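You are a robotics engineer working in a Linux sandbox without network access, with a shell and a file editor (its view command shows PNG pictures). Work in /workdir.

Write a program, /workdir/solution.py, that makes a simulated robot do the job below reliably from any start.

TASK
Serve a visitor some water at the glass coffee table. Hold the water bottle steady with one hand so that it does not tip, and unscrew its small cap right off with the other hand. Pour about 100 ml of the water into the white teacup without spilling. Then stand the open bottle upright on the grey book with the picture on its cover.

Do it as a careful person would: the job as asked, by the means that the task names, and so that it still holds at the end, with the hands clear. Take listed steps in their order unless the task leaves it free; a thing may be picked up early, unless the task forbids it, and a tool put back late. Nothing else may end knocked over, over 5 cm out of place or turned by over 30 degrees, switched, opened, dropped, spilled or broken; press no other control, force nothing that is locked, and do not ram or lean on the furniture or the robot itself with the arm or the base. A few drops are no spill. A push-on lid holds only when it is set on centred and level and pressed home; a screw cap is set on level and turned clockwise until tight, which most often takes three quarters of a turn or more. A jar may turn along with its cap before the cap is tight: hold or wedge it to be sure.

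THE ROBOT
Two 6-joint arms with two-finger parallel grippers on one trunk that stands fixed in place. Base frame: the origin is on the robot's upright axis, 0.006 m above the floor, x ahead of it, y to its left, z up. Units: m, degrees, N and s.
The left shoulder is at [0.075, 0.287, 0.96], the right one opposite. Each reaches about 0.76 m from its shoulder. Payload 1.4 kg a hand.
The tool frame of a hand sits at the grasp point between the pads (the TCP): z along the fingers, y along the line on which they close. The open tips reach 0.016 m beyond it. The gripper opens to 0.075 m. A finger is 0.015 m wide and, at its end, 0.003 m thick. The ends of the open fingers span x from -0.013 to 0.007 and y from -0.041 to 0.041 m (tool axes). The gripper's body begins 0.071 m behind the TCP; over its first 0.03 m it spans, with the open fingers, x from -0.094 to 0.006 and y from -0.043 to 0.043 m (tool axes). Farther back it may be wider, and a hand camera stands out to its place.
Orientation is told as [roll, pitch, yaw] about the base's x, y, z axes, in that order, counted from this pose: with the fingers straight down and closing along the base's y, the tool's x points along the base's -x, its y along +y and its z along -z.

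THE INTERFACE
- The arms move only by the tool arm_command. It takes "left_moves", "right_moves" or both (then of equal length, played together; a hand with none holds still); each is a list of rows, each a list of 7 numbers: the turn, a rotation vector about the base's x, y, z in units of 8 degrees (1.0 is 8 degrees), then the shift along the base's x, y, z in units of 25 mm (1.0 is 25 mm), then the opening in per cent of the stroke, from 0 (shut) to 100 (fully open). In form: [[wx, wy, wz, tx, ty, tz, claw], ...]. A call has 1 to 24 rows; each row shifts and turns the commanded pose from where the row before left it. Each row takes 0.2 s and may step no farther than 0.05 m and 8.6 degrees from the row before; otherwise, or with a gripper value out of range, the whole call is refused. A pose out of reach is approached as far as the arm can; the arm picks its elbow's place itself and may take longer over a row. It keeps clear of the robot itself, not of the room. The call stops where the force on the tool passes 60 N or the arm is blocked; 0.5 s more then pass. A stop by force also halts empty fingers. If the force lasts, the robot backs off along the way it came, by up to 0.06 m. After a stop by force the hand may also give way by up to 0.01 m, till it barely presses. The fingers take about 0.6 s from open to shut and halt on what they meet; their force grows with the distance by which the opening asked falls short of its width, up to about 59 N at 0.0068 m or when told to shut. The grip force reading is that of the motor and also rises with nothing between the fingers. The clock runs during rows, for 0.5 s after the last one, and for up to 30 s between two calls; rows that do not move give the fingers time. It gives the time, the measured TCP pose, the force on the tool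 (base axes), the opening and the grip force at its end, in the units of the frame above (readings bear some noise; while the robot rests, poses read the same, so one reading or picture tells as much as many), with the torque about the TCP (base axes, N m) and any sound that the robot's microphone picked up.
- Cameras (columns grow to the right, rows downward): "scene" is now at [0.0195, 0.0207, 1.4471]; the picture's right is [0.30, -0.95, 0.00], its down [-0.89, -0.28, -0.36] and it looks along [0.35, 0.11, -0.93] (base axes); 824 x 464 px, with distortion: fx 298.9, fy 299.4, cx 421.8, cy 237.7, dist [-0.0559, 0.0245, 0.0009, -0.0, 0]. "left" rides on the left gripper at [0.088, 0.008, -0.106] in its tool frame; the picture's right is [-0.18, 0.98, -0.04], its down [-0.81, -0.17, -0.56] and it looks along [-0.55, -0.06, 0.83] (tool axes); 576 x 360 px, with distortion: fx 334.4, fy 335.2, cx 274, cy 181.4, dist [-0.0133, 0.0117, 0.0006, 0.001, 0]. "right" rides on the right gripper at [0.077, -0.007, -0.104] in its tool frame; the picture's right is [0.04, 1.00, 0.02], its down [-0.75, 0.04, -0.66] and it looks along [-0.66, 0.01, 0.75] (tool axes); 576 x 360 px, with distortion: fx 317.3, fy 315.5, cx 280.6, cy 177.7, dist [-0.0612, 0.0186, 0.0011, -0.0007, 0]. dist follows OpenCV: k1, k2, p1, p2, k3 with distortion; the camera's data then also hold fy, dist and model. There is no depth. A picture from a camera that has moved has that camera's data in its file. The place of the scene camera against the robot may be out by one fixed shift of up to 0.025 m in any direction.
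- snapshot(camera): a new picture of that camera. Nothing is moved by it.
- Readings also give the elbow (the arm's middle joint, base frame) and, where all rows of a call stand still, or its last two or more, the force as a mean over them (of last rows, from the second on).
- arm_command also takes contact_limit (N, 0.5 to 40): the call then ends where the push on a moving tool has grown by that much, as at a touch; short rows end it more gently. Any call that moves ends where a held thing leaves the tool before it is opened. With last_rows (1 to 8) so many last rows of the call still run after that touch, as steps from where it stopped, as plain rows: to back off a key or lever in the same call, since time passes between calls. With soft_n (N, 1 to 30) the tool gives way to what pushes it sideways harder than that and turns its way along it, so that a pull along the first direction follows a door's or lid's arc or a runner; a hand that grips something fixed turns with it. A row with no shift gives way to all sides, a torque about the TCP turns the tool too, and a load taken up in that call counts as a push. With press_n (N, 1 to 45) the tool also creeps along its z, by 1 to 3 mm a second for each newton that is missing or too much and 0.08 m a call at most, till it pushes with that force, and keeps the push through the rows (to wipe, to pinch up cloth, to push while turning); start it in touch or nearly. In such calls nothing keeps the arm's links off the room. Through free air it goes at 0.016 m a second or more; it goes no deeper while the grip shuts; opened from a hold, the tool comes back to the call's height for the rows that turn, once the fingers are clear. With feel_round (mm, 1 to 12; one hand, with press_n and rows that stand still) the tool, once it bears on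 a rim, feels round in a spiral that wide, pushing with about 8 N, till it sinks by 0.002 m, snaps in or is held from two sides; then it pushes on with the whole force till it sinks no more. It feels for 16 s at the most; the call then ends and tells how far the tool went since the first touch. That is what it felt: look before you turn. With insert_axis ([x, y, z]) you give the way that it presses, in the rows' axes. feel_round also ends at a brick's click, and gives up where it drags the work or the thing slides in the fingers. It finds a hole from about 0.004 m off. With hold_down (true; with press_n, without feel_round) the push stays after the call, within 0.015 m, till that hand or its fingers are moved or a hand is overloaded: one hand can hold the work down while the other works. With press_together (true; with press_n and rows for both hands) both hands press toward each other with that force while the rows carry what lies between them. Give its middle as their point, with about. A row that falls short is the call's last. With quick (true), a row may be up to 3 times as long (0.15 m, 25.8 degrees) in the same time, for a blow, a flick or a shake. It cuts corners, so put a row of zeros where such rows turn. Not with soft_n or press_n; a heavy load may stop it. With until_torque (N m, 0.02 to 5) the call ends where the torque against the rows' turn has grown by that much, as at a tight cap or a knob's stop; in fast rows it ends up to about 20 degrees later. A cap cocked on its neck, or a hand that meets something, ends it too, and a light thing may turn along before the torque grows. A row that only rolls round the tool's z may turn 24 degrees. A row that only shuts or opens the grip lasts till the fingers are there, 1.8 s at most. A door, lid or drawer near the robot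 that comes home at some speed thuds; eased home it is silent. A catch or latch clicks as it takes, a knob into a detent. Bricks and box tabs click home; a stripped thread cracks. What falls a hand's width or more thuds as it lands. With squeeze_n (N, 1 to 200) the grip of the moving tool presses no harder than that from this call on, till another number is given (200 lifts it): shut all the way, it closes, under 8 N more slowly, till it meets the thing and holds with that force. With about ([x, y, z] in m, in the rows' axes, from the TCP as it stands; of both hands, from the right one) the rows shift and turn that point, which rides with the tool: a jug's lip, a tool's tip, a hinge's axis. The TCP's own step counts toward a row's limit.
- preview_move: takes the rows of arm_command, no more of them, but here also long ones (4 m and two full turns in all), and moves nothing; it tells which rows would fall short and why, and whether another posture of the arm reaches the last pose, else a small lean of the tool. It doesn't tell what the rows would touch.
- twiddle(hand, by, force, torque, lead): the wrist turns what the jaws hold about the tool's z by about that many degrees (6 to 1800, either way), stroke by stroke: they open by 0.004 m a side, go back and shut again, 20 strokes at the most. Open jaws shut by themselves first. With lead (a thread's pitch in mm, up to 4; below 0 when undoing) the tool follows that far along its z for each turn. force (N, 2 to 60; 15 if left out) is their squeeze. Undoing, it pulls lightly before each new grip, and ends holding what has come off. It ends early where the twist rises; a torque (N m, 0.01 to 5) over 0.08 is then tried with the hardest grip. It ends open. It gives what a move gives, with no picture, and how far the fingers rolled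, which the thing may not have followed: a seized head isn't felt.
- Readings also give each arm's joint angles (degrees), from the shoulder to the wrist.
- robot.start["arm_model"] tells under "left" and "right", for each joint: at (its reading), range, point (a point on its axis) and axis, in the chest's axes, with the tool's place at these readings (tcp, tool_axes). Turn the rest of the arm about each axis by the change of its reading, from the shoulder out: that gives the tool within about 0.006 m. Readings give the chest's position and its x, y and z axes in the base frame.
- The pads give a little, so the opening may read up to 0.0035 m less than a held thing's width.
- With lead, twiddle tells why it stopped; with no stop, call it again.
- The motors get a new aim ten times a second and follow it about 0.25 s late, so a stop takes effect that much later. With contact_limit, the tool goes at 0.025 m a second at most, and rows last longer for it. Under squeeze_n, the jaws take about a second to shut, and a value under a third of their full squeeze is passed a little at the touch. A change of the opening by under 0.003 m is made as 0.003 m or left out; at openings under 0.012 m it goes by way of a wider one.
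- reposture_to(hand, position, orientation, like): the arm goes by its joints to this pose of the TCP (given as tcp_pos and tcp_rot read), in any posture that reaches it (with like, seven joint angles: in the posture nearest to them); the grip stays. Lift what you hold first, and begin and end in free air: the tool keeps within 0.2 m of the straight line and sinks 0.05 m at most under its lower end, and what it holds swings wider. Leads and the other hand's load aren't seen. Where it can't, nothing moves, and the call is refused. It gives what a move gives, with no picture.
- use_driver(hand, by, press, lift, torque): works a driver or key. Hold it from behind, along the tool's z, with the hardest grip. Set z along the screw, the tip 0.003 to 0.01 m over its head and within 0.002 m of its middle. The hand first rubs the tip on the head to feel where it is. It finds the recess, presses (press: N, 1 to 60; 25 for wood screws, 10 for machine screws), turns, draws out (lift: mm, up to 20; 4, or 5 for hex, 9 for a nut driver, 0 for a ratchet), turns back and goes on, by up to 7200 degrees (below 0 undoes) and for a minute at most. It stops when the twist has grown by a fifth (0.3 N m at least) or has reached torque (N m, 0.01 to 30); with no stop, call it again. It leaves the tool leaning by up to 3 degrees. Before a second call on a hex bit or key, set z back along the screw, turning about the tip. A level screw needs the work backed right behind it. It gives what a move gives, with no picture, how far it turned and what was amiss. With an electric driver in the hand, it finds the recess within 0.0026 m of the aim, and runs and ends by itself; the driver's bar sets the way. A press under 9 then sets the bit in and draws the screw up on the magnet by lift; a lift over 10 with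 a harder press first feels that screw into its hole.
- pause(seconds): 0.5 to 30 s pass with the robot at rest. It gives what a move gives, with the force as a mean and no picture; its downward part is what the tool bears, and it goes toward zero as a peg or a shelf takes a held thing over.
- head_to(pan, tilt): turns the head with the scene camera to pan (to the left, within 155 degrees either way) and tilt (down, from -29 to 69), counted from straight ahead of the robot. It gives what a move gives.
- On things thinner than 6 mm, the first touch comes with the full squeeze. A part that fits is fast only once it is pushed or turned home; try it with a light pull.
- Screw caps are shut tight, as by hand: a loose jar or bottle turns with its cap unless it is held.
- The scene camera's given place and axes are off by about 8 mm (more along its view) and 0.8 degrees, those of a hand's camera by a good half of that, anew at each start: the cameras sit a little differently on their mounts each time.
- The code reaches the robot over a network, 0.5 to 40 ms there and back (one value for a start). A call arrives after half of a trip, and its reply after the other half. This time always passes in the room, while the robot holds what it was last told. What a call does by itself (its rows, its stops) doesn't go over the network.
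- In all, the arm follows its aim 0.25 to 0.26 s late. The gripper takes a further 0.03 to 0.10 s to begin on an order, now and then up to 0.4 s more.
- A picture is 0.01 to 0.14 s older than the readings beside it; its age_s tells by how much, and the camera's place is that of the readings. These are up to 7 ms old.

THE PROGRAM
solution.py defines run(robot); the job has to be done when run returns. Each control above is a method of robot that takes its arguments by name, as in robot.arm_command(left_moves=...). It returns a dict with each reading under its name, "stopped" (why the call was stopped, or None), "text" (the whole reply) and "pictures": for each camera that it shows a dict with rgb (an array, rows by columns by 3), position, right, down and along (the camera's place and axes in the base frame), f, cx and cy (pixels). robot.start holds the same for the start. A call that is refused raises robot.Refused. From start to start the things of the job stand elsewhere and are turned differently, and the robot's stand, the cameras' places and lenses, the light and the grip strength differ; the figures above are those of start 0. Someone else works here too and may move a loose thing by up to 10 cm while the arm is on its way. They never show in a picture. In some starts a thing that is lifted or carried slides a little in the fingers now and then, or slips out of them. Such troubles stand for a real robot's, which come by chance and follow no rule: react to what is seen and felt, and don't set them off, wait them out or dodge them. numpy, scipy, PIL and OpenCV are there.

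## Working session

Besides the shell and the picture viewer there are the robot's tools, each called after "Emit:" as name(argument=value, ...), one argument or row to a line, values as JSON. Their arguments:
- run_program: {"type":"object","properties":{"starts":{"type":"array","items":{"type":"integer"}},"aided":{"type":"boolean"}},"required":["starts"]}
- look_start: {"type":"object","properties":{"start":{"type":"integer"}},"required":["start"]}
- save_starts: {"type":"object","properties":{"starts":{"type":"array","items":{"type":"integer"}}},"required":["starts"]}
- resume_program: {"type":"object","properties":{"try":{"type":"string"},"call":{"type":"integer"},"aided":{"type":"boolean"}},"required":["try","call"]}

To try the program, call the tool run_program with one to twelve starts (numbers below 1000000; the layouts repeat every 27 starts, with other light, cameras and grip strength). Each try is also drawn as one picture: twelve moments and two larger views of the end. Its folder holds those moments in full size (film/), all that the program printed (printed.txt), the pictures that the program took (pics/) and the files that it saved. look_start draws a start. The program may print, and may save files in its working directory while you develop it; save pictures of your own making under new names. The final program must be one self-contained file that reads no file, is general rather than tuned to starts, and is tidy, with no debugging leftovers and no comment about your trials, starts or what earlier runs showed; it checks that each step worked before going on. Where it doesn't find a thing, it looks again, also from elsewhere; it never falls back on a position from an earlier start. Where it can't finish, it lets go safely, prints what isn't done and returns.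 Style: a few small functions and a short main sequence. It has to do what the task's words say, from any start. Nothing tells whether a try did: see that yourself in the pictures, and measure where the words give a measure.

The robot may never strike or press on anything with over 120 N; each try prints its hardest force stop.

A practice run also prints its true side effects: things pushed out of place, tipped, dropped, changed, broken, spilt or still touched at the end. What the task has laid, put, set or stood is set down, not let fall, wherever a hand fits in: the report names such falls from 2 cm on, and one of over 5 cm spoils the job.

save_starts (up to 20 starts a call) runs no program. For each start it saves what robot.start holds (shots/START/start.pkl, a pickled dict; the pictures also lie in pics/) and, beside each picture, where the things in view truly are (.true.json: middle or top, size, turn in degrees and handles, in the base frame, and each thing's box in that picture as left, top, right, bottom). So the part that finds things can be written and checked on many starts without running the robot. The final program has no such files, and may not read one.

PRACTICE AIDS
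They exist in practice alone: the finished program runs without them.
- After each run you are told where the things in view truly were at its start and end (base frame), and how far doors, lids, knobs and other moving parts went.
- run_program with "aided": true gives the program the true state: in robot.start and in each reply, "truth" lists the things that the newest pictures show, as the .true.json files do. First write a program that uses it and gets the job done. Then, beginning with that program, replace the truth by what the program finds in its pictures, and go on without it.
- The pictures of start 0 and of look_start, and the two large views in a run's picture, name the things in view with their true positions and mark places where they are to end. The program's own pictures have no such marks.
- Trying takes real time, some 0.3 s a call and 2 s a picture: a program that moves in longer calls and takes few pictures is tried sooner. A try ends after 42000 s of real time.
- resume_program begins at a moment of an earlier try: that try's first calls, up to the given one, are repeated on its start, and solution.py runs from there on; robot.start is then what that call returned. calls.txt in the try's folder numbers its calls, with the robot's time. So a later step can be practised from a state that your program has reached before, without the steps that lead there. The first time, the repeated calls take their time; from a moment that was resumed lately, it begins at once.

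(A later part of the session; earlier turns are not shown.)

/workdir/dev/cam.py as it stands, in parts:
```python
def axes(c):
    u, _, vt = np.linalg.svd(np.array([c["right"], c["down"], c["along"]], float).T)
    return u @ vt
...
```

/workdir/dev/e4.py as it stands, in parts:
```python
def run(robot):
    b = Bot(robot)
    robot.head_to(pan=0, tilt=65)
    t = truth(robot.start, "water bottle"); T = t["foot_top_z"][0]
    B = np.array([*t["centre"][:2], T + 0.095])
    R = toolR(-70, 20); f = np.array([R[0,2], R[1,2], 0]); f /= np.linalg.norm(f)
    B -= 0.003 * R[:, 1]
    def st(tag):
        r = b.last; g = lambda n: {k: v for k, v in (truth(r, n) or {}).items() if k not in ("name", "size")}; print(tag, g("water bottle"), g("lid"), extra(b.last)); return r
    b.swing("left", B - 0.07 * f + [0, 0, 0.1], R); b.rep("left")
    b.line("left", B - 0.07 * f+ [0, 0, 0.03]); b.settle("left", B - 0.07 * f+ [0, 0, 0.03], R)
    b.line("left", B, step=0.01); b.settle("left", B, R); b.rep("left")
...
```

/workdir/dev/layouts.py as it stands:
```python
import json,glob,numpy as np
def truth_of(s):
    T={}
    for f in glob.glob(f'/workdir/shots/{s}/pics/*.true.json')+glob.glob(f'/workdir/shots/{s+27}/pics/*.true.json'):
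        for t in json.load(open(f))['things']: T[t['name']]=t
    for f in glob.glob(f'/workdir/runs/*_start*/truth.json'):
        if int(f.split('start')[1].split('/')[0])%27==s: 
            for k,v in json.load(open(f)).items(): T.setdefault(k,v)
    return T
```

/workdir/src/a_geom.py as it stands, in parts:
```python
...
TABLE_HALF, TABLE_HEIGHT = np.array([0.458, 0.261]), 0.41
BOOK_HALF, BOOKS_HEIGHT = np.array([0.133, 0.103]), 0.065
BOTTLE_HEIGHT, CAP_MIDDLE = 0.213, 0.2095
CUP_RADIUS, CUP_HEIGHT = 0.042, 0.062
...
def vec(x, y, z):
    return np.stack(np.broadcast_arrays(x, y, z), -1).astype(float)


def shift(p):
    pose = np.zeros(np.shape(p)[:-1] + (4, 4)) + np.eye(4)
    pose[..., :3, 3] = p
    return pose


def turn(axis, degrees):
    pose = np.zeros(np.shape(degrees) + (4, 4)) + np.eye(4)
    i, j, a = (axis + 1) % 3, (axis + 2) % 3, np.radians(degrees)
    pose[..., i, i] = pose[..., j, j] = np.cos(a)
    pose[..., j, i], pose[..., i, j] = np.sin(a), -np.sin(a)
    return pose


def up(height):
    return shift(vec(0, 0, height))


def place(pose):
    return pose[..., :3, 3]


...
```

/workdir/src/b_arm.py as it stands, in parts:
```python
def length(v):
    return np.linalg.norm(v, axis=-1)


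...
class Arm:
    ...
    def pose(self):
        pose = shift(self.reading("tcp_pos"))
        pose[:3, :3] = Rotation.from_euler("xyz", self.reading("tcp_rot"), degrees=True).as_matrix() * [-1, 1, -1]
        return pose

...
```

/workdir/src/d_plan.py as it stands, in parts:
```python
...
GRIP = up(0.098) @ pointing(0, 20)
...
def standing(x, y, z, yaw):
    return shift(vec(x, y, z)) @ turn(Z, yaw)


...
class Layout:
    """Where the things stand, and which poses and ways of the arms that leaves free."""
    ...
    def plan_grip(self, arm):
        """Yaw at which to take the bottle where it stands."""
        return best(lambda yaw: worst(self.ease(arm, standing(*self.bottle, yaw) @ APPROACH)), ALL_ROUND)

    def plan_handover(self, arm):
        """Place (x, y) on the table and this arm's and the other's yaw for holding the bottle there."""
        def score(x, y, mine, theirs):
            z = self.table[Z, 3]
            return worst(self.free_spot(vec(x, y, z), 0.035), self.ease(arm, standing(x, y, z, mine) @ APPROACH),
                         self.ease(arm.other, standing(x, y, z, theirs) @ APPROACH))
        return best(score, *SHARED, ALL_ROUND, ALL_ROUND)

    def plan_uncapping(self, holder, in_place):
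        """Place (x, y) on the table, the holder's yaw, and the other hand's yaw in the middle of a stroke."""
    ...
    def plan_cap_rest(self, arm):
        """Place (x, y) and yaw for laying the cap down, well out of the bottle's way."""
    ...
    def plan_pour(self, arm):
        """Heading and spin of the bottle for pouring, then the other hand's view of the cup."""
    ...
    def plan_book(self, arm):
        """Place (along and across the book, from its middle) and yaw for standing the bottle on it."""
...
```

```bash
cd /workdir && cat > src/c_see.py <<'E'


# ---------------------------------------------------------------- finding things in pictures

class View:
    """A picture together with its camera."""

    def __init__(self, picture, correction=0):
        self.rgb = picture["rgb"].astype(np.float32)
        self.light = np.log(self.rgb.mean(-1) + 8)
        u, _, vt = np.linalg.svd(np.array([picture[axis] for axis in ("right", "down", "along")], float).T)
        self.axes, self.position = u @ vt, np.add(picture["position"], correction)
        self.lens = np.array([[picture["f"], 0, picture["cx"]],
                              [0, picture.get("fy", picture["f"]), picture["cy"]], [0, 0, 1]], float)
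        self.distortion = np.array(picture.get("dist", [0] * 5), float)

    def pixels(self, points):
        v = (points - self.position) @ self.axes
        x, y = (np.clip(v[..., k] / v[..., Z].clip(1e-3), -2, 2) for k in (X, Y))
        k1, k2, p1, p2, k3 = self.distortion
        r = x * x + y * y
        scale = 1 + r * (k1 + r * (k2 + r * k3)) + 2 * p1 * y + 2 * p2 * x
        return np.stack([x * scale + p2 * r, y * scale + p1 * r], -1) * self.lens.diagonal()[:2] + self.lens[:2, 2]

    def rays(self, pixels):
        flat = cv2.undistortPoints(np.array(pixels, float).reshape(-1, 1, 2), self.lens, self.distortion)[:, 0]
        rays = (vec(*flat.T, 1) @ self.axes.T).reshape(np.shape(pixels)[:-1] + (3,))
        return rays / length(rays)[..., None]

    def at_height(self, pixels, z):
        rays = self.rays(pixels)
        return self.position + rays * (z - self.position[Z]) / rays[..., Z:]

    def sample(self, image, points, outside=np.nan):
        """Values of an image at the points where it shows these places."""
        pixels = np.moveaxis(self.pixels(points), -1, 0)
        return ndimage.map_coordinates(image, pixels[::-1], order=1, cval=outside)
E
cat > lib.py <<'E'
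import json,glob,sys,os,pickle,time
for _f in sorted(glob.glob('/workdir/src/*.py')): exec(compile(open(_f).read(),_f,'exec'))
exec(open('/workdir/dev/layouts.py').read())
np.set_printoptions(precision=4, suppress=True, linewidth=170)
def load(png):
    c=json.load(open(png[:-4]+'.json'));c['rgb']=cv2.imread(png)[:,:,::-1].copy();return c
def draw(im,v,P,sc,col=(0,255,0),r=1):
    for u in v.pixels(np.asarray(P,float).reshape(-1,3)):
        if np.all(np.abs(u)<5000): cv2.circle(im,tuple(((u+.5)*sc-.5).round().astype(int)),r,col,-1)
def big(v,sc): return cv2.resize(v.rgb[:,:,::-1].astype(np.uint8),None,fx=sc,fy=sc,interpolation=cv2.INTER_CUBIC)
def crop(im,uv,sc,w,h=None):
    h=h or w; return cv2.getRectSubPix(im,(w,h),tuple(float(round(x)) for x in (np.asarray(uv)+.5)*sc))
def tag(im,t): 
    im=np.ascontiguousarray(im); cv2.putText(im,str(t),(3,12),0,0.42,(0,255,255),1); return im
def grid(ims,cols,out='v/a.png'):
    ims=[i if i.ndim==3 else np.dstack([i]*3) for i in ims]
    H=max(i.shape[0] for i in ims);W=max(i.shape[1] for i in ims)
    M=np.zeros(((len(ims)+cols-1)//cols*H,cols*W,3),np.uint8)
    for k,i in enumerate(ims): M[k//cols*H:k//cols*H+i.shape[0],k%cols*W:k%cols*W+i.shape[1]]=np.clip(i,0,255)
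    cv2.imwrite(out,M)
def surveys():
    for d in sorted(glob.glob('runs/01[34]_*'),key=lambda d:int(d.split('start')[1])):
        s=int(d.split('start')[1]); yield s,d,truth_of(s%27)
def cupfoot(t): return np.array([t['centre'][0]-0.013*np.cos(np.radians(t['yaw'])),t['centre'][1]-0.013*np.sin(np.radians(t['yaw'])),t['foot_top_z'][0]])
E
cat > t1.py <<'E'
exec(open('lib.py').read())
ims=[]
for s,d,T in surveys():
    v=View(load(sorted(glob.glob(d+'/pics/*scene.png'))[1]))
    x,y=np.meshgrid(np.arange(0.95,0.1,-0.004),np.arange(0.6,-0.9,-0.004),indexing='ij')
    im=np.dstack([v.sample(v.rgb[...,k],vec(x,y,0.41),0) for k in (2,1,0)]).astype(np.uint8)
    ims.append(tag(im,f"{s} {'T' if 'glass coffee table' in T else ''}"))
grid(ims,5)
E
python t1.py
```

```text
(no output)
```

View /workdir/v/a.png

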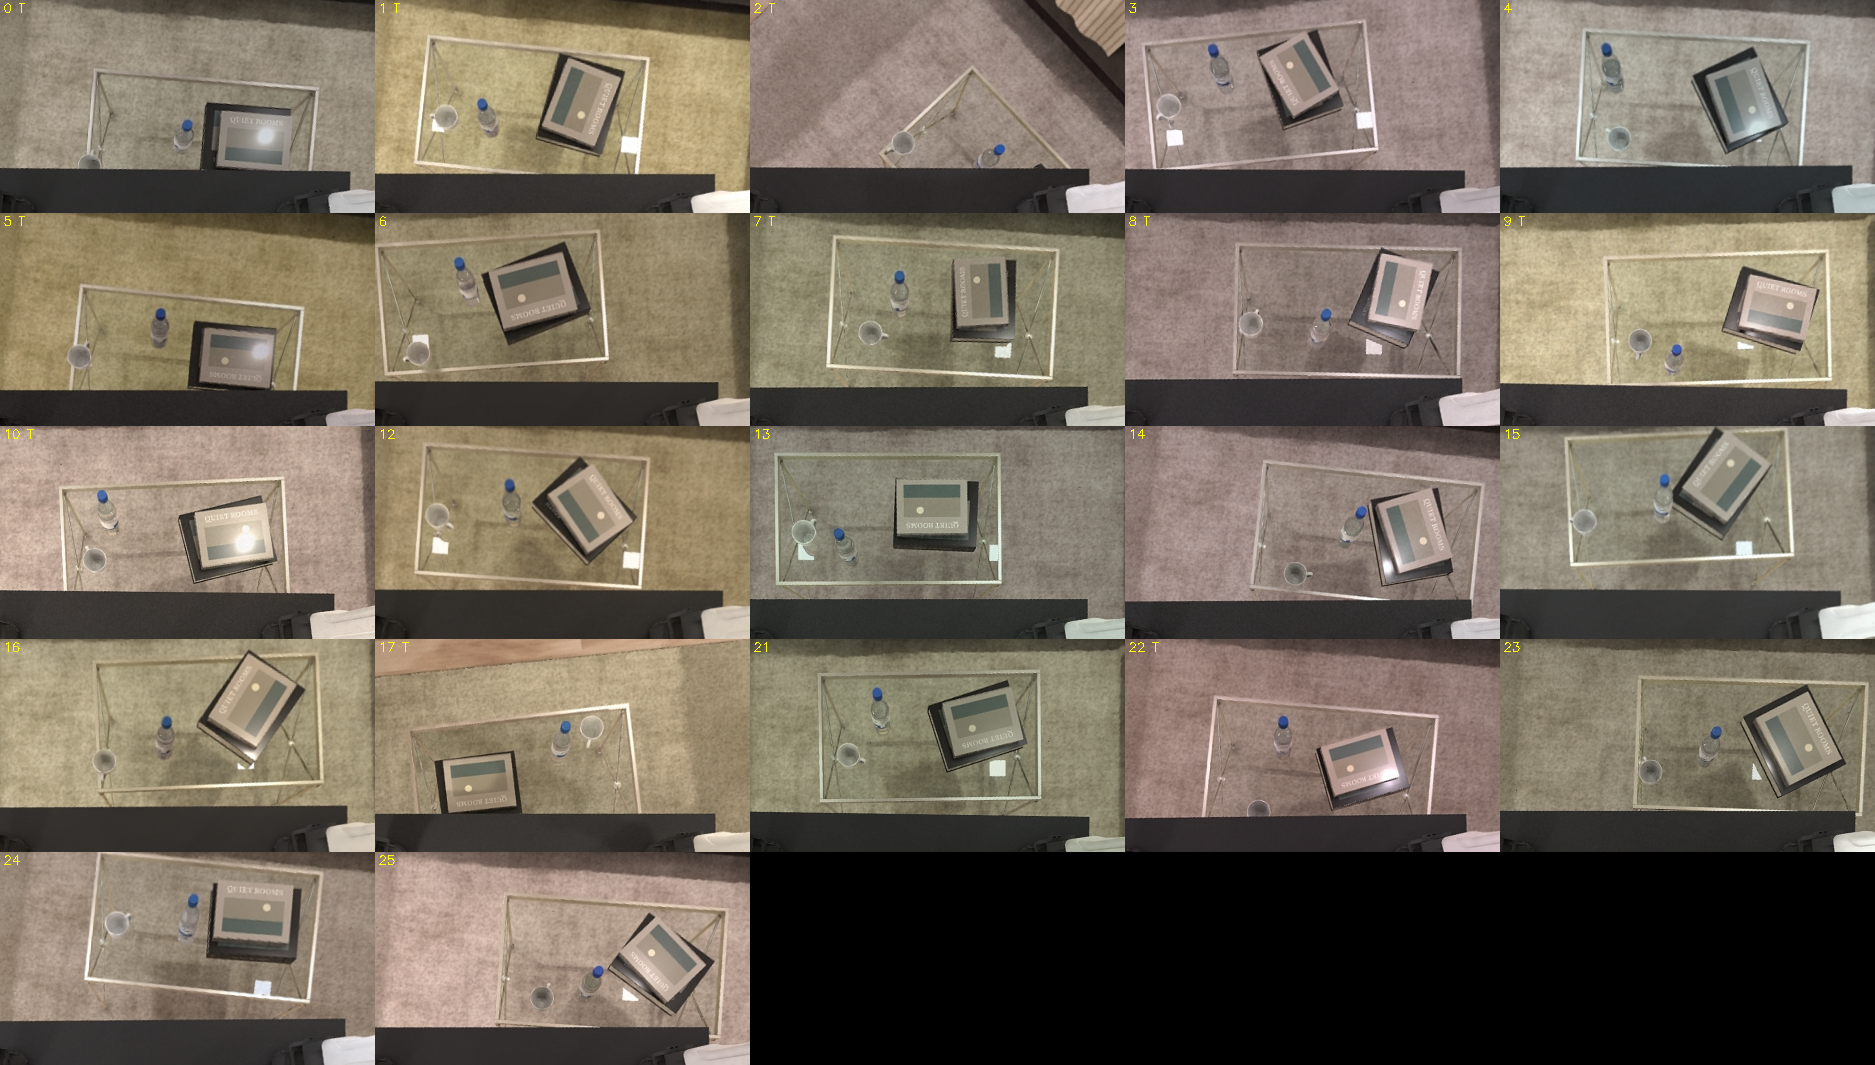

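```bash
cd /workdir && cat > t1.py <<'E'
exec(open('lib.py').read())
ims=[]
for s,d,T in surveys():
    if s not in (0,2,5,10,14,22): continue
    b=T['grey design book']
    for f in sorted(glob.glob(d+'/pics/*right.png'))[2:3]+sorted(glob.glob(d+'/pics/*scene.png'))[1:2]:
        v=View(load(f)); k=b['size'][0]/0.266
        x,y=np.meshgrid(np.arange(0.2,-0.2,-0.00125),np.arange(0.2,-0.2,-0.00125),indexing='ij')
        P=place(standing(*b['centre'][:2],b['foot_top_z'][1],b['yaw'])@shift(vec(x*k,y*k,0)))
        im=np.dstack([v.sample(v.rgb[...,k],P,0) for k in (2,1,0)]).astype(np.uint8)
        im[::40,::4]=255; im[::4,::40]=255
        ims.append(tag(im,f"{s} {b['size']} {round(b['foot_top_z'][1]-T['water bottle']['foot_top_z'][0],3)}"))
grid(ims,4)
E
python t1.py
```

```text
(no output)
```

View /workdir/v/a.png

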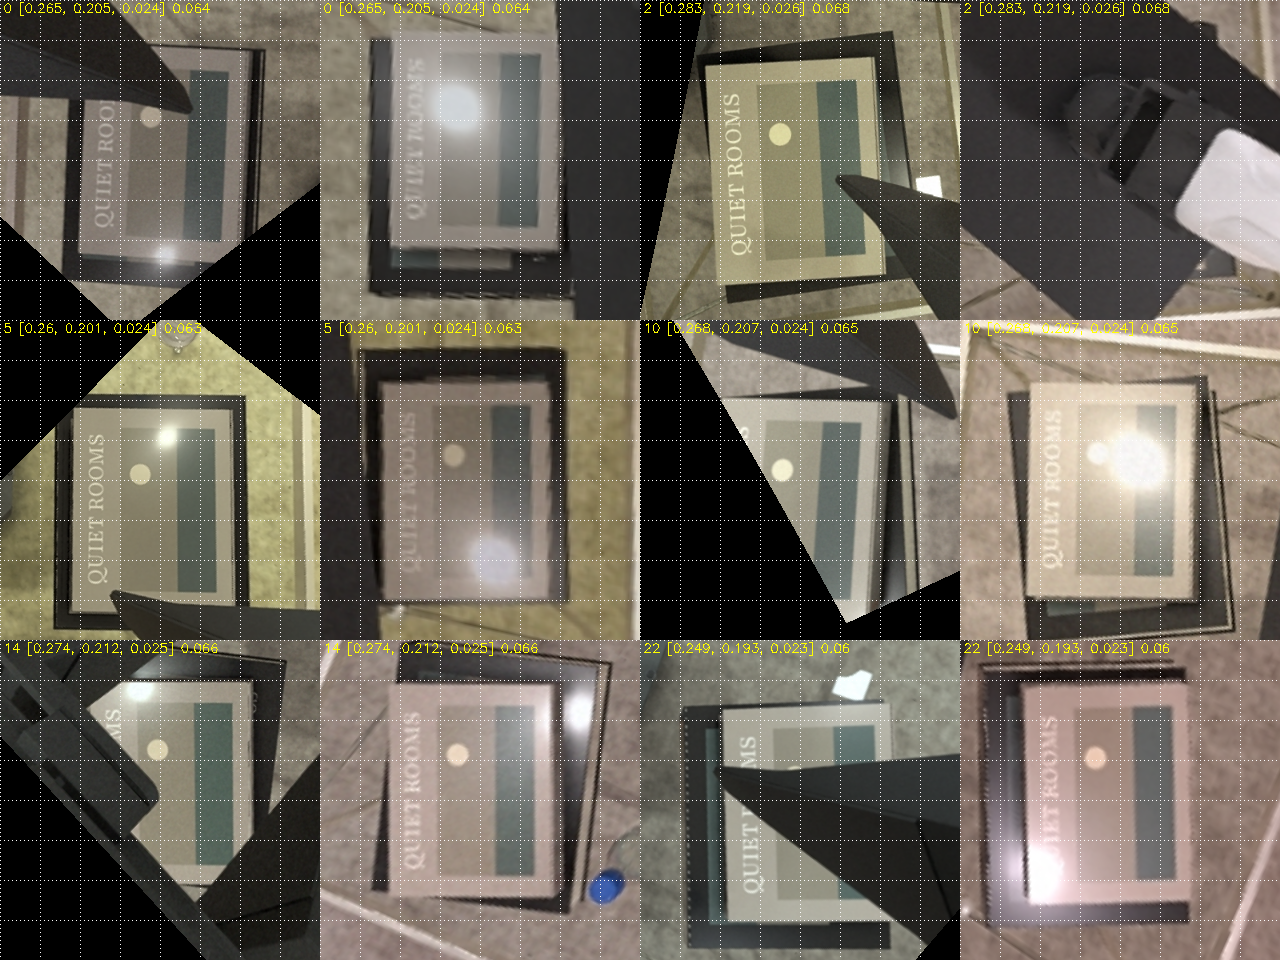

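```bash
cd /workdir && cat >> src/c_see.py <<'E'


def edges(image):
    """Direction of the steps in an image, as complex numbers no larger than 1."""
    slope = sum(unit * ndimage.gaussian_filter(image, 1.2, order) for unit, order in [(1, (1, 0)), (1j, (0, 1))])
    return np.nan_to_num(slope / np.hypot(abs(slope), 0.04))


def ridges(image):
    """Doubled direction of the thin bright lines in an image, as complex numbers no larger than 1."""
    xx, xy, yy = (ndimage.gaussian_filter(image, 1.2, order) for order in [(2, 0), (1, 1), (0, 2)])
    bend = yy - xx - 2j * xy
    proud = image - ndimage.grey_opening(np.nan_to_num(image), 7)
    return np.nan_to_num(bend / np.hypot(abs(bend), 0.015) * proud / np.hypot(proud, 0.08) * (xx + yy < 0))


def match(view, image, feature, drawing, middle, reach, cell, size, yaws=(0,), scales=(1,), allowed=None):
    """Lay a drawing of a level thing over the picture, within reach of middle; gives its best pose and the fit."""
    steps_out = np.arange(-reach - size, reach + size, cell)
    points = middle + vec(steps_out[:, None], steps_out, 0)
    seen = feature(view.sample(image, points))
    open_to = (length(points - middle) <= reach) & (True if allowed is None else allowed(points))
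    near = np.arange(-round(size / cell), round(size / cell) + 1) * cell
    found = []
    for yaw in yaws:
        for scale in scales:
            local = vec(near[:, None], near, 0) @ turn(Z, yaw)[:3, :3] / scale
            drawn = feature(drawing(local[..., X], local[..., Y]).astype(np.float32))
            fit = sum(cv2.filter2D(np.float32(part(seen)), -1, np.float32(part(drawn)), borderType=cv2.BORDER_CONSTANT)
                      for part in (np.real, np.imag)) * open_to / (abs(drawn) ** 2).sum()
            found.append((shift(points.reshape(-1, 3)[fit.argmax()]) @ turn(Z, yaw), scale, fit.max()))
    return max(found, key=lambda one: one[2])


def inside(u, v, half):
    return np.minimum(half[0] - abs(u), half[1] - abs(v))


def over(pose, half, points):
    """How far inside a level rectangle the points lie."""
    return inside(*np.moveaxis((points - place(pose)) @ pose[:3, :2], -1, 0), half)


def find_table(view, bottle):
    """The table shows as the bright frame round its glass."""
    return match(view, view.light, ridges, lambda u, v: 0.4 * np.exp(-((inside(u, v, TABLE_HALF) - 0.01) / 0.011) ** 2),
                 bottle, 0.5, 0.006, 0.58, np.arange(0, 180, 1.5), (0.98, 1.02))


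def find_book(view, table):
    """The grey book shows as a light cover with a dark teal band, lying on a black book."""
    def cover(u, v):
        return ((inside(u, v, BOOK_HALF) / 0.005 + 0.5).clip(0, 1)
                - (inside(u, v + 0.062, (0.104, 0.0235)) / 0.005 + 0.5).clip(0, 1)) * 0.5
    return match(view, np.log(view.rgb[..., 0] + 8), edges, cover, place(table @ up(BOOKS_HEIGHT)), 0.45, 0.006, 0.2,
                 range(0, 360, 6), (0.93, 1, 1.07), lambda points: over(table, TABLE_HALF, points) > 0)


def find_ring(view, middle, reach, allowed=None):
    """The cup shows as the bright ring of its rim."""
    return match(view, view.light, ridges, lambda u, v: 0.4 * np.exp(-((np.hypot(u, v) - CUP_RADIUS) / 0.004) ** 2),
                 middle, reach, 0.0025, 0.06, scales=(0.9, 0.95, 1, 1.05, 1.1), allowed=allowed)


def blueness(view):
    red, green, blue = np.moveaxis(view.rgb * (view.rgb.mean() / view.rgb.mean((0, 1))) ** 0.5, -1, 0)
    return (blue - red) / (blue + red + 12)
E
cat > t1.py <<'E'
exec(open('lib.py').read())
ims=[]
for s,d,T in surveys():
    v=View(load(sorted(glob.glob(d+'/pics/*scene.png'))[1])); t0=time.time()
    B=ndimage.gaussian_filter(blueness(v),2.5); px=np.unravel_index(B.argmax(),B.shape)[::-1]
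    b=v.at_height(np.array(px),0.41+CAP_MIDDLE)-[0,0,CAP_MIDDLE]
    tb,ts,tf=find_table(v,b); t1=time.time()
    bk,bs,bf=find_book(v,tb); t2=time.time()
    c,cs,cf=find_ring(v,place(tb@up(CUP_HEIGHT)),0.53,lambda p:over(tb,TABLE_HALF,p)>0)
    c2,_,cf2=find_ring(v,place(tb@up(CUP_HEIGHT)),0.53,lambda p:(over(tb,TABLE_HALF,p)>0)&(length(p-place(c))>0.03))
    e=lambda p,q:np.round((np.array(p[:2])-q[:2])*1000).astype(int)
    tt=T.get('glass coffee table')
    print(s,'cap',round(B.max(),2),e(b,T['water bottle']['centre']),'tab',ts,round(tf,2),tt and e(place(tb),tt['centre']),'book',round(bf,2),bs,e(place(bk),T['grey design book']['centre']),'cup',round(cf,2),round(cf2,2),cs,e(place(c),cupfoot(T['teacup'])),round(t1-t0,1),round(t2-t1,1))
    im=big(v,1)
    for P,H in((tb,TABLE_HALF),(bk,BOOK_HALF)): draw(im,v,place(P@shift(vec(H[0]*np.array([1,1,-1,-1]),H[1]*np.array([1,-1,1,-1]),0))),1,r=2)
    draw(im,v,place(c),1,(0,0,255),2); draw(im,v,place(c2),1,(255,0,255),2)
    ims.append(tag(crop(im,v.pixels(place(tb)),1,380,240),s))
grid(ims,5)
E
python t1.py
```

```text
0 cap 0.39 [  5 -21] tab 0.98 0.26 [ 16 -26] book 0.87 1 [  7 -24] cup 0.34 0.31 0.9 [ 119 -372] 3.5 0.8
1 cap 0.39 [-10   3] tab 0.98 0.55 [-6  1] book 0.87 1 [-15   3] cup 0.59 0.31 1 [-10   5] 3.5 0.8
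2 cap 0.53 [0 1] tab 0.98 0.36 [ 2 -7] book 0.48 1 [  31 -157] cup 0.66 0.39 1 [1 0] 3.4 0.8
3 cap 0.37 [7 0] tab 1.02 0.54 None book 0.9 0.93 [ 6 -1] cup 0.72 0.34 1 [4 2] 3.5 0.8
4 cap 0.38 [ 16 -13] tab 1.02 0.51 None book 0.83 1 [ 19 -21] cup 0.54 0.41 1.05 [ 15 -12] 3.6 0.8
5 cap 0.43 [-13  -9] tab 0.98 0.36 [-9 -6] book 0.87 0.93 [-19  -5] cup 0.62 0.34 1 [-17  -4] 3.7 0.8
6 cap 0.43 [10 -3] tab 1.02 0.56 None book 0.92 1.07 [ 9 -8] cup 0.56 0.37 1.05 [11  1] 3.6 0.8
7 cap 0.4 [ 2 10] tab 1.02 0.65 [1 1] book 0.72 0.93 [ 0 12] cup 0.67 0.36 1 [ 0 11] 3.5 0.8
8 cap 0.43 [16 10] tab 1.02 0.63 [12  8] book 0.91 0.93 [15  6] cup 0.68 0.33 1 [12 15] 3.8 0.8
9 cap 0.45 [ -3 -19] tab 1.02 0.62 [ -1 -10] book 0.75 0.93 [ -5 -19] cup 0.63 0.33 1 [  1 -18] 3.6 0.9
10 cap 0.4 [17 18] tab 0.98 0.37 [24 14] book 0.7 1 [10 16] cup 0.64 0.29 1.05 [16 21] 3.6 0.8
12 cap 0.4 [23 -9] tab 1.02 0.62 None book 0.87 0.93 [ 19 -13] cup 0.73 0.36 1 [21 -6] 3.6 0.8
13 cap 0.46 [-2 13] tab 1.02 0.6 None book 0.87 1 [-3 11] cup 0.68 0.37 1 [ 0 17] 3.6 0.8
14 cap 0.47 [-12 -11] tab 0.98 0.6 None book 0.83 1 [ -7 -18] cup 0.64 0.35 1 [-12 -16] 3.6 0.9
15 cap 0.45 [13 -3] tab 0.98 0.63 None book 0.9 1 [14  0] cup 0.69 0.32 1 [16  0] 3.5 0.8
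16 cap 0.39 [10 -2] tab 1.02 0.5 None book 0.82 1 [16 -8] cup 0.57 0.34 1 [8 1] 3.5 0.8
17 cap 0.42 [-9 -5] tab 0.98 0.37 [-4 -3] book 0.87 0.93 [-15  -1] cup 0.73 0.33 1 [-11  -2] 3.6 0.8
21 cap 0.47 [ -9 -13] tab 0.98 0.51 None book 0.79 0.93 [-17  -9] cup 0.74 0.32 1 [ -5 -15] 3.7 0.8
22 cap 0.45 [-17  12] tab 0.98 0.39 [-8  7] book 0.86 0.93 [-15   7] cup 0.41 0.33 1 [-20   9] 3.4 0.7
23 cap 0.41 [  3 -26] tab 1.02 0.68 None book 0.82 1 [ 11 -40] cup 0.65 0.34 1 [  5 -24] 3.4 0.8
24 cap 0.41 [13 -3] tab 1.02 0.68 None book 0.86 1.07 [20 -9] cup 0.7 0.33 1 [11 -2] 3.5 0.8
25 cap 0.42 [-10  13] tab 1.02 0.41 None book 0.85 0.93 [-11  10] cup 0.51 0.37 1.05 [-8 16] 3.6 0.8/workdir/src/c_see.py:51: RuntimeWarning: invalid value encountered in divide
  return np.nan_to_num(bend / np.hypot(abs(bend), 0.015) * proud / np.hypot(proud, 0.08) * (xx + yy < 0))
/workdir/src/c_see.py:43: RuntimeWarning: invalid value encountered in divide
  return np.nan_to_num(slope / np.hypot(abs(slope), 0.04))
```

View /workdir/v/a.png

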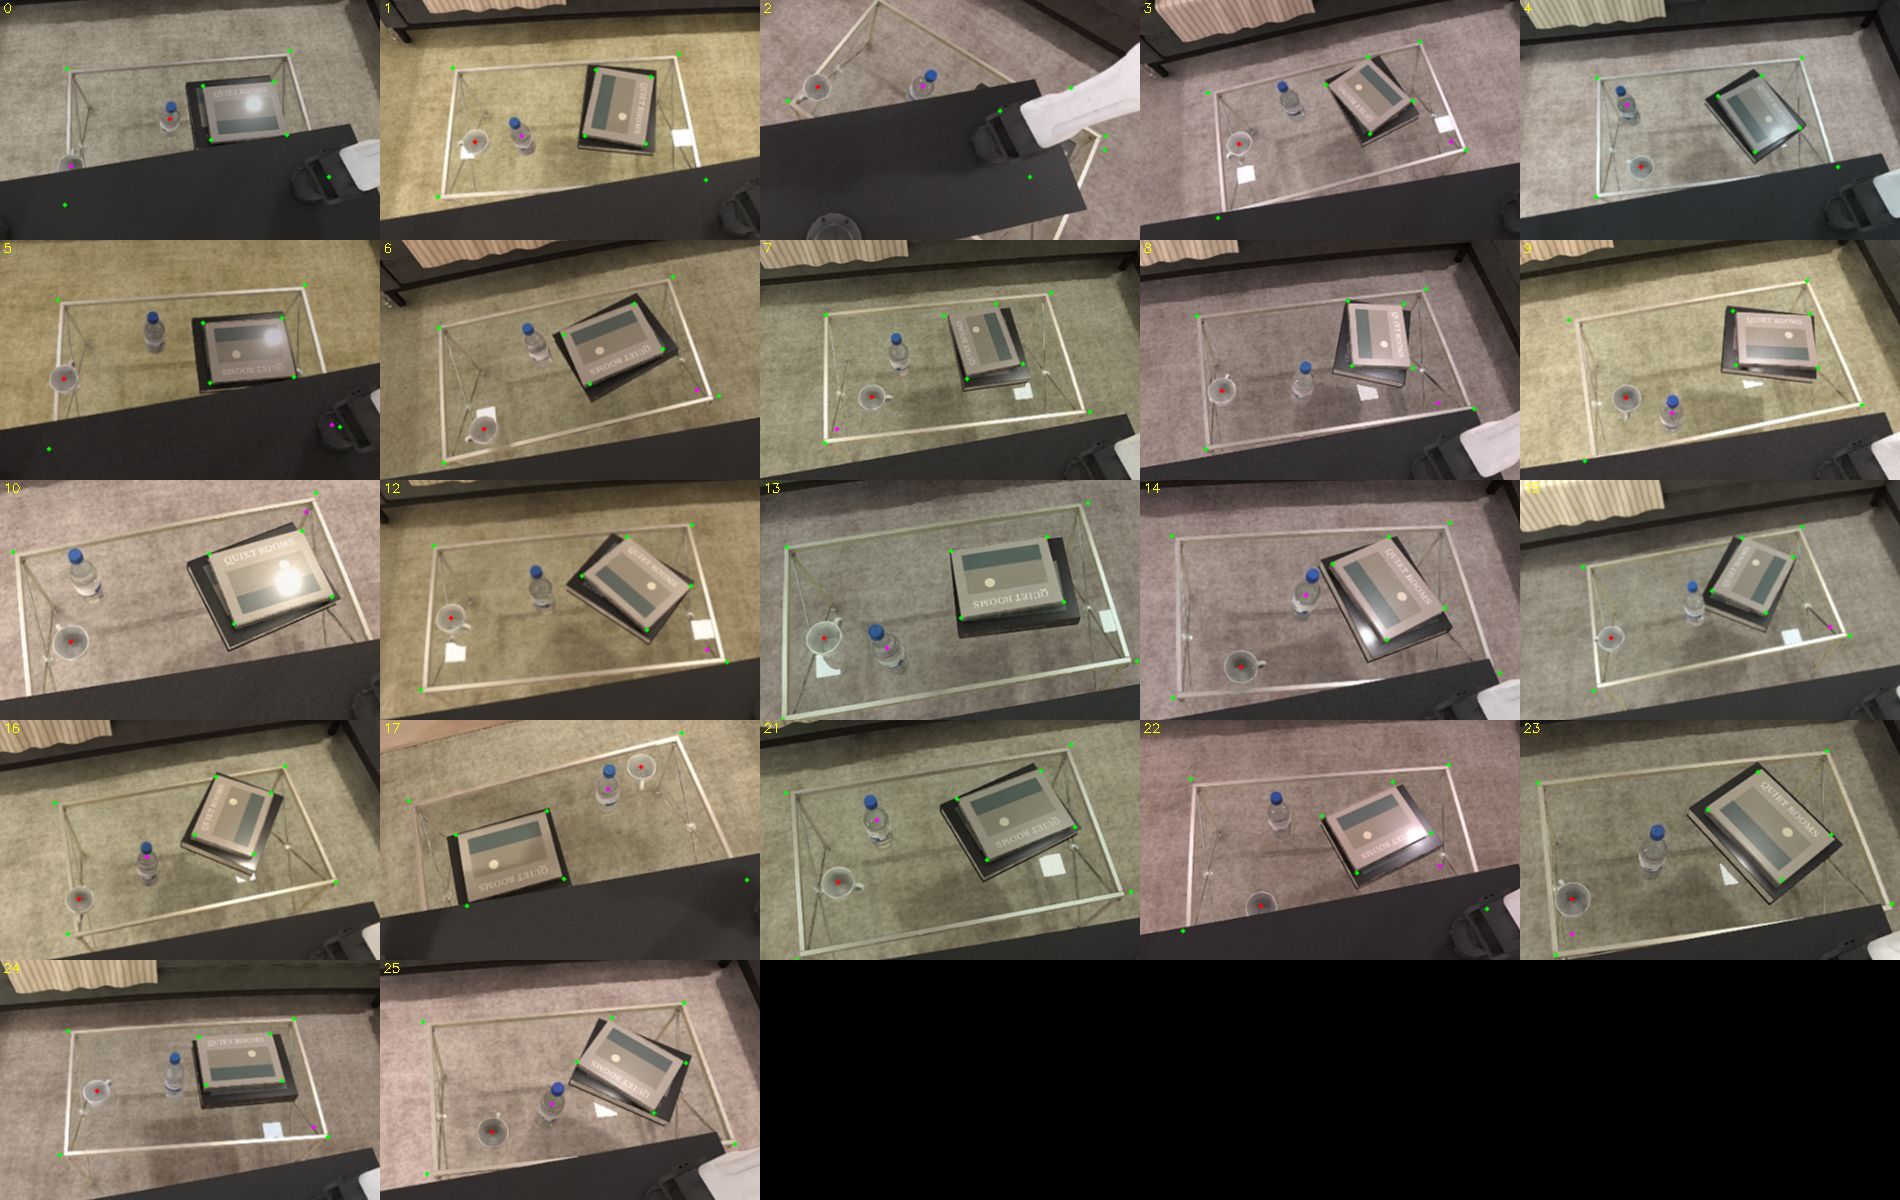

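```bash
cd /workdir && cat > t2.py <<'E'
exec(open('lib.py').read())
import warnings; warnings.simplefilter('ignore')
D={s:d for s,d,T in surveys()}; out={}
for s in range(27):
    T=truth_of(s); b=T['water bottle']; z=b['foot_top_z'][0]; bb=np.array([*b['centre'][:2],z])
    if 'glass coffee table' in T: t=T['glass coffee table']; tb=standing(*t['centre'][:2],z,t['yaw'])
    else:
        v=View(load(sorted(glob.glob(D[s]+'/pics/*scene.png'))[1]))
        B=ndimage.gaussian_filter(blueness(v),2.5); px=np.unravel_index(B.argmax(),B.shape)[::-1]
        p=v.at_height(np.array(px),0.41+CAP_MIDDLE)-[0,0,CAP_MIDDLE]
        tb=shift(bb-p)@find_table(v,p)[0]
    g=T['grey design book']
    out[s]=dict(table=tb,bottle=bb,cup=cupfoot(T['teacup']),book=standing(*g['centre'][:2],g['foot_top_z'][1],g['yaw']))
pickle.dump(out,open('dev/layouts.pkl','wb'))
E
python t2.py; cat > t3.py <<'E'
exec(open('lib.py').read())
class A: pass
L,R=A(),A(); L.side,R.side,L.other,R.other,L.name,R.name=1,-1,R,L,'L','R'
f=lambda r:f"{r[1]:.2f}"
g=lambda r:f"{r[1]:.2f}["+' '.join(f"{x:.2f}" if abs(x)<1 else f"{x:.0f}" for x in r[0])+']'
for s,d in pickle.load(open('dev/layouts.pkl','rb')).items():
    w=Layout(); w.__dict__.update(d); t0=time.time()
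    P={a:w.plan_pour(a) for a in (L,R)}; h=max(P,key=lambda a:P[a][1])
    print(s,'pour',h.name,g(P[h]),f(P[h.other]),'grip',f(w.plan_grip(h)),f(w.plan_grip(h.other)),'unc',f(w.plan_uncapping(h,True)),g(u:=w.plan_uncapping(h,False)),'book',f(w.plan_book(h)),f(w.plan_book(h.other)),'ho',f(w.plan_handover(h)),end=' ')
    w.bottle=vec(*u[0][:2],w.bottle[2]); h.goal=standing(*w.bottle,u[0][2])@GRIP
    print('cap',g(w.plan_cap_rest(h.other)),round(time.time()-t0))
E
python t3.py
```

```text
0 pour R -0.80[160 -25 -96 58 0.43 -44] -1.95 grip -0.83 0.87 unc -0.72 0.98[0.34 0.08 108 -5] book 0.85 -0.37 ho 0.85 cap 1.04[0.50 0.15 -45] 4
1 pour L 1.04[-56 22 58 50 0.34 107] -0.27 grip 0.48 0.11 unc -0.34 0.63[0.44 0.06 -66 54] book 0.67 1.01 ho 0.55 cap 1.03[0.31 -0.38 77] 5
2 pour R 0.81[82 5 -59 45 0.32 -79] 0.70 grip -0.64 -0.83 unc -1.86 0.19[0.40 -0.11 74 -51] book 0.66 -1.88 ho -0.32 cap -0.35[0.59 -0.28 -109] 5
3 pour L 0.94[-46 20 61 49 0.39 115] -0.49 grip 0.81 -0.44 unc -0.33 0.74[0.43 0.07 -89 50] book 0.88 1.01 ho 0.57 cap 1.06[0.43 -0.30 29] 5
4 pour L 0.92[-83 23 87 49 0.36 39] -0.27 grip 0.38 -0.44 unc -0.34 0.63[0.46 0.02 -99 64] book -0.37 1.01 ho 0.62 cap 1.03[0.37 -0.13 -70] 5
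5 pour L 0.74[-61 25 90 43 0.42 -31] -0.51 grip 0.77 0.34 unc 0.80 0.96[0.41 -0.03 -99 66] book -0.08 0.87 ho 0.71 cap 0.54[0.15 -0.50 27] 4
6 pour L 0.68[-47 17 76 46 0.46 101] -1.08 grip 0.44 -0.44 unc -0.34 0.19[0.41 -0.14 -67 37] book 1.01 1.01 ho 0.19 cap 0.70[0.43 -0.27 26] 4
7 pour L 1.03[-72 8 50 50 0.30 117] 0.40 grip 0.13 0.52 unc -0.35 0.58[0.46 -0.08 -42 86] book -0.37 1.01 ho 0.63 cap 1.06[0.38 -0.54 56] 5
8 pour L 1.05[-82 17 68 50 0.30 114] 0.59 grip 0.05 1.00 unc 0.13 0.61[0.42 -0.12 -63 61] book -0.37 1.01 ho 0.79 cap 0.94[0.36 -0.66 -66] 5
9 pour L 1.05[-89 19 52 56 0.37 94] 0.67 grip 0.22 0.97 unc 0.29 0.33[0.35 -0.10 -74 38] book -0.37 1.01 ho 0.33 cap 1.01[0.50 -0.17 28] 4
10 pour L 0.87[-65 16 64 46 0.35 103] -0.26 grip 0.98 -0.44 unc -0.32 0.73[0.30 -0.10 -119 74] book -0.37 1.01 ho 0.77 cap 0.59[0.29 -0.51 14] 5
11 pour L 0.91[-37 12 65 50 0.36 113] -0.52 grip 0.84 -0.33 unc -0.32 0.88[0.35 -0.05 -105 39] book 0.63 1.01 ho 0.92 cap 0.68[0.36 -0.40 61] 4
12 pour L 0.99[-54 21 51 51 0.38 105] -0.26 grip 0.74 -0.08 unc -0.33 0.97[0.44 0.01 -92 72] book -0.37 1.01 ho 0.98 cap 0.88[0.36 -0.38 25] 5
13 pour L 0.97[-48 16 53 49 0.38 84] -0.28 grip 1.01 -0.23 unc -0.32 0.38[0.41 0.10 -81 38] book 0.75 1.01 ho 0.67 cap 0.73[0.40 -0.35 42] 5
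14 pour R 0.97[82 -9 -88 51 0.36 -60] 0.30 grip 0.52 -0.44 unc -0.34 0.79[0.48 -0.01 85 -23] book 1.01 -0.37 ho 0.76 cap 0.18[0.37 0.06 -67] 4
15 pour L 1.04[-59 15 52 52 0.35 107] -0.26 grip -0.44 0.30 unc -0.36 0.66[0.48 -0.01 -75 43] book -0.37 1.01 ho 0.82 cap 1.03[0.50 -0.43 29] 5
16 pour L 1.04[-66 15 52 51 0.33 87] -0.26 grip 0.36 0.82 unc 0.42 0.56[0.46 -0.05 -50 74] book -0.37 1.01 ho 0.64 cap 1.02[0.44 -0.22 -29] 4
17 pour R 0.82[76 -22 -84 47 0.43 61] -0.26 grip 1.01 -0.08 unc -0.32 0.69[0.43 -0.07 84 -43] book 0.97 0.92 ho 0.14 cap 0.28[0.18 0.38 -55] 5
18 pour L 1.03[-91 25 55 49 0.29 120] -0.26 grip -0.44 1.00 unc -0.32 0.76[0.43 0.02 -87 87] book -0.37 1.01 ho 0.96 cap 0.99[0.49 -0.13 28] 4
19 pour L 1.05[-69 22 66 56 0.34 119] -0.26 grip 0.91 -0.18 unc 0.65 0.95[0.33 -0.08 -108 55] book 0.51 1.01 ho 0.94 cap 1.08[0.38 -0.46 45] 5
20 pour L 0.96[-67 19 60 49 0.38 117] -0.26 grip 0.70 0.28 unc -0.33 0.81[0.34 -0.11 -110 48] book -0.37 1.01 ho 0.64 cap 0.65[0.34 -0.46 42] 5
21 pour L 1.05[-69 22 66 56 0.34 119] -0.26 grip 0.11 -0.44 unc -0.35 0.67[0.40 -0.09 -94 17] book -0.37 1.01 ho 0.69 cap 0.98[0.41 -0.48 5] 5
22 pour L 0.75[-68 -16 93 53 0.42 98] -0.34 grip 0.32 0.66 unc 0.38 0.98[0.44 -0.01 -94 69] book -0.37 1.01 ho 0.78 cap 1.07[0.25 -0.52 12] 5
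23 pour L 0.99[-86 9 56 60 0.38 70] 0.71 grip -0.44 1.01 unc -0.31 -0.29[0.51 -0.21 -135 48] book -0.37 1.01 ho 0.41 cap 1.04[0.37 -0.31 -57] 5
24 pour R -0.26[116 -20 -23 61 0.35 -107] -0.27 grip 0.42 -0.44 unc -0.34 0.69[0.49 -0.01 82 -30] book 1.01 -0.37 ho 0.70 cap 0.79[0.51 0.19 -28] 5
25 pour R 1.01[92 -24 -62 55 0.36 -84] 0.18 grip 0.89 -0.44 unc -0.64 0.93[0.47 -0.00 92 -21] book 1.01 -0.37 ho 0.95 cap 0.45[0.35 0.05 -43] 4
26 pour L 0.54[-96 25 76 47 0.49 -15] -0.26 grip 0.73 0.45 unc -0.33 0.96[0.46 0.00 -92 23] book -0.37 1.01 ho 1.02 cap 1.06[0.40 -0.51 39] 4
```

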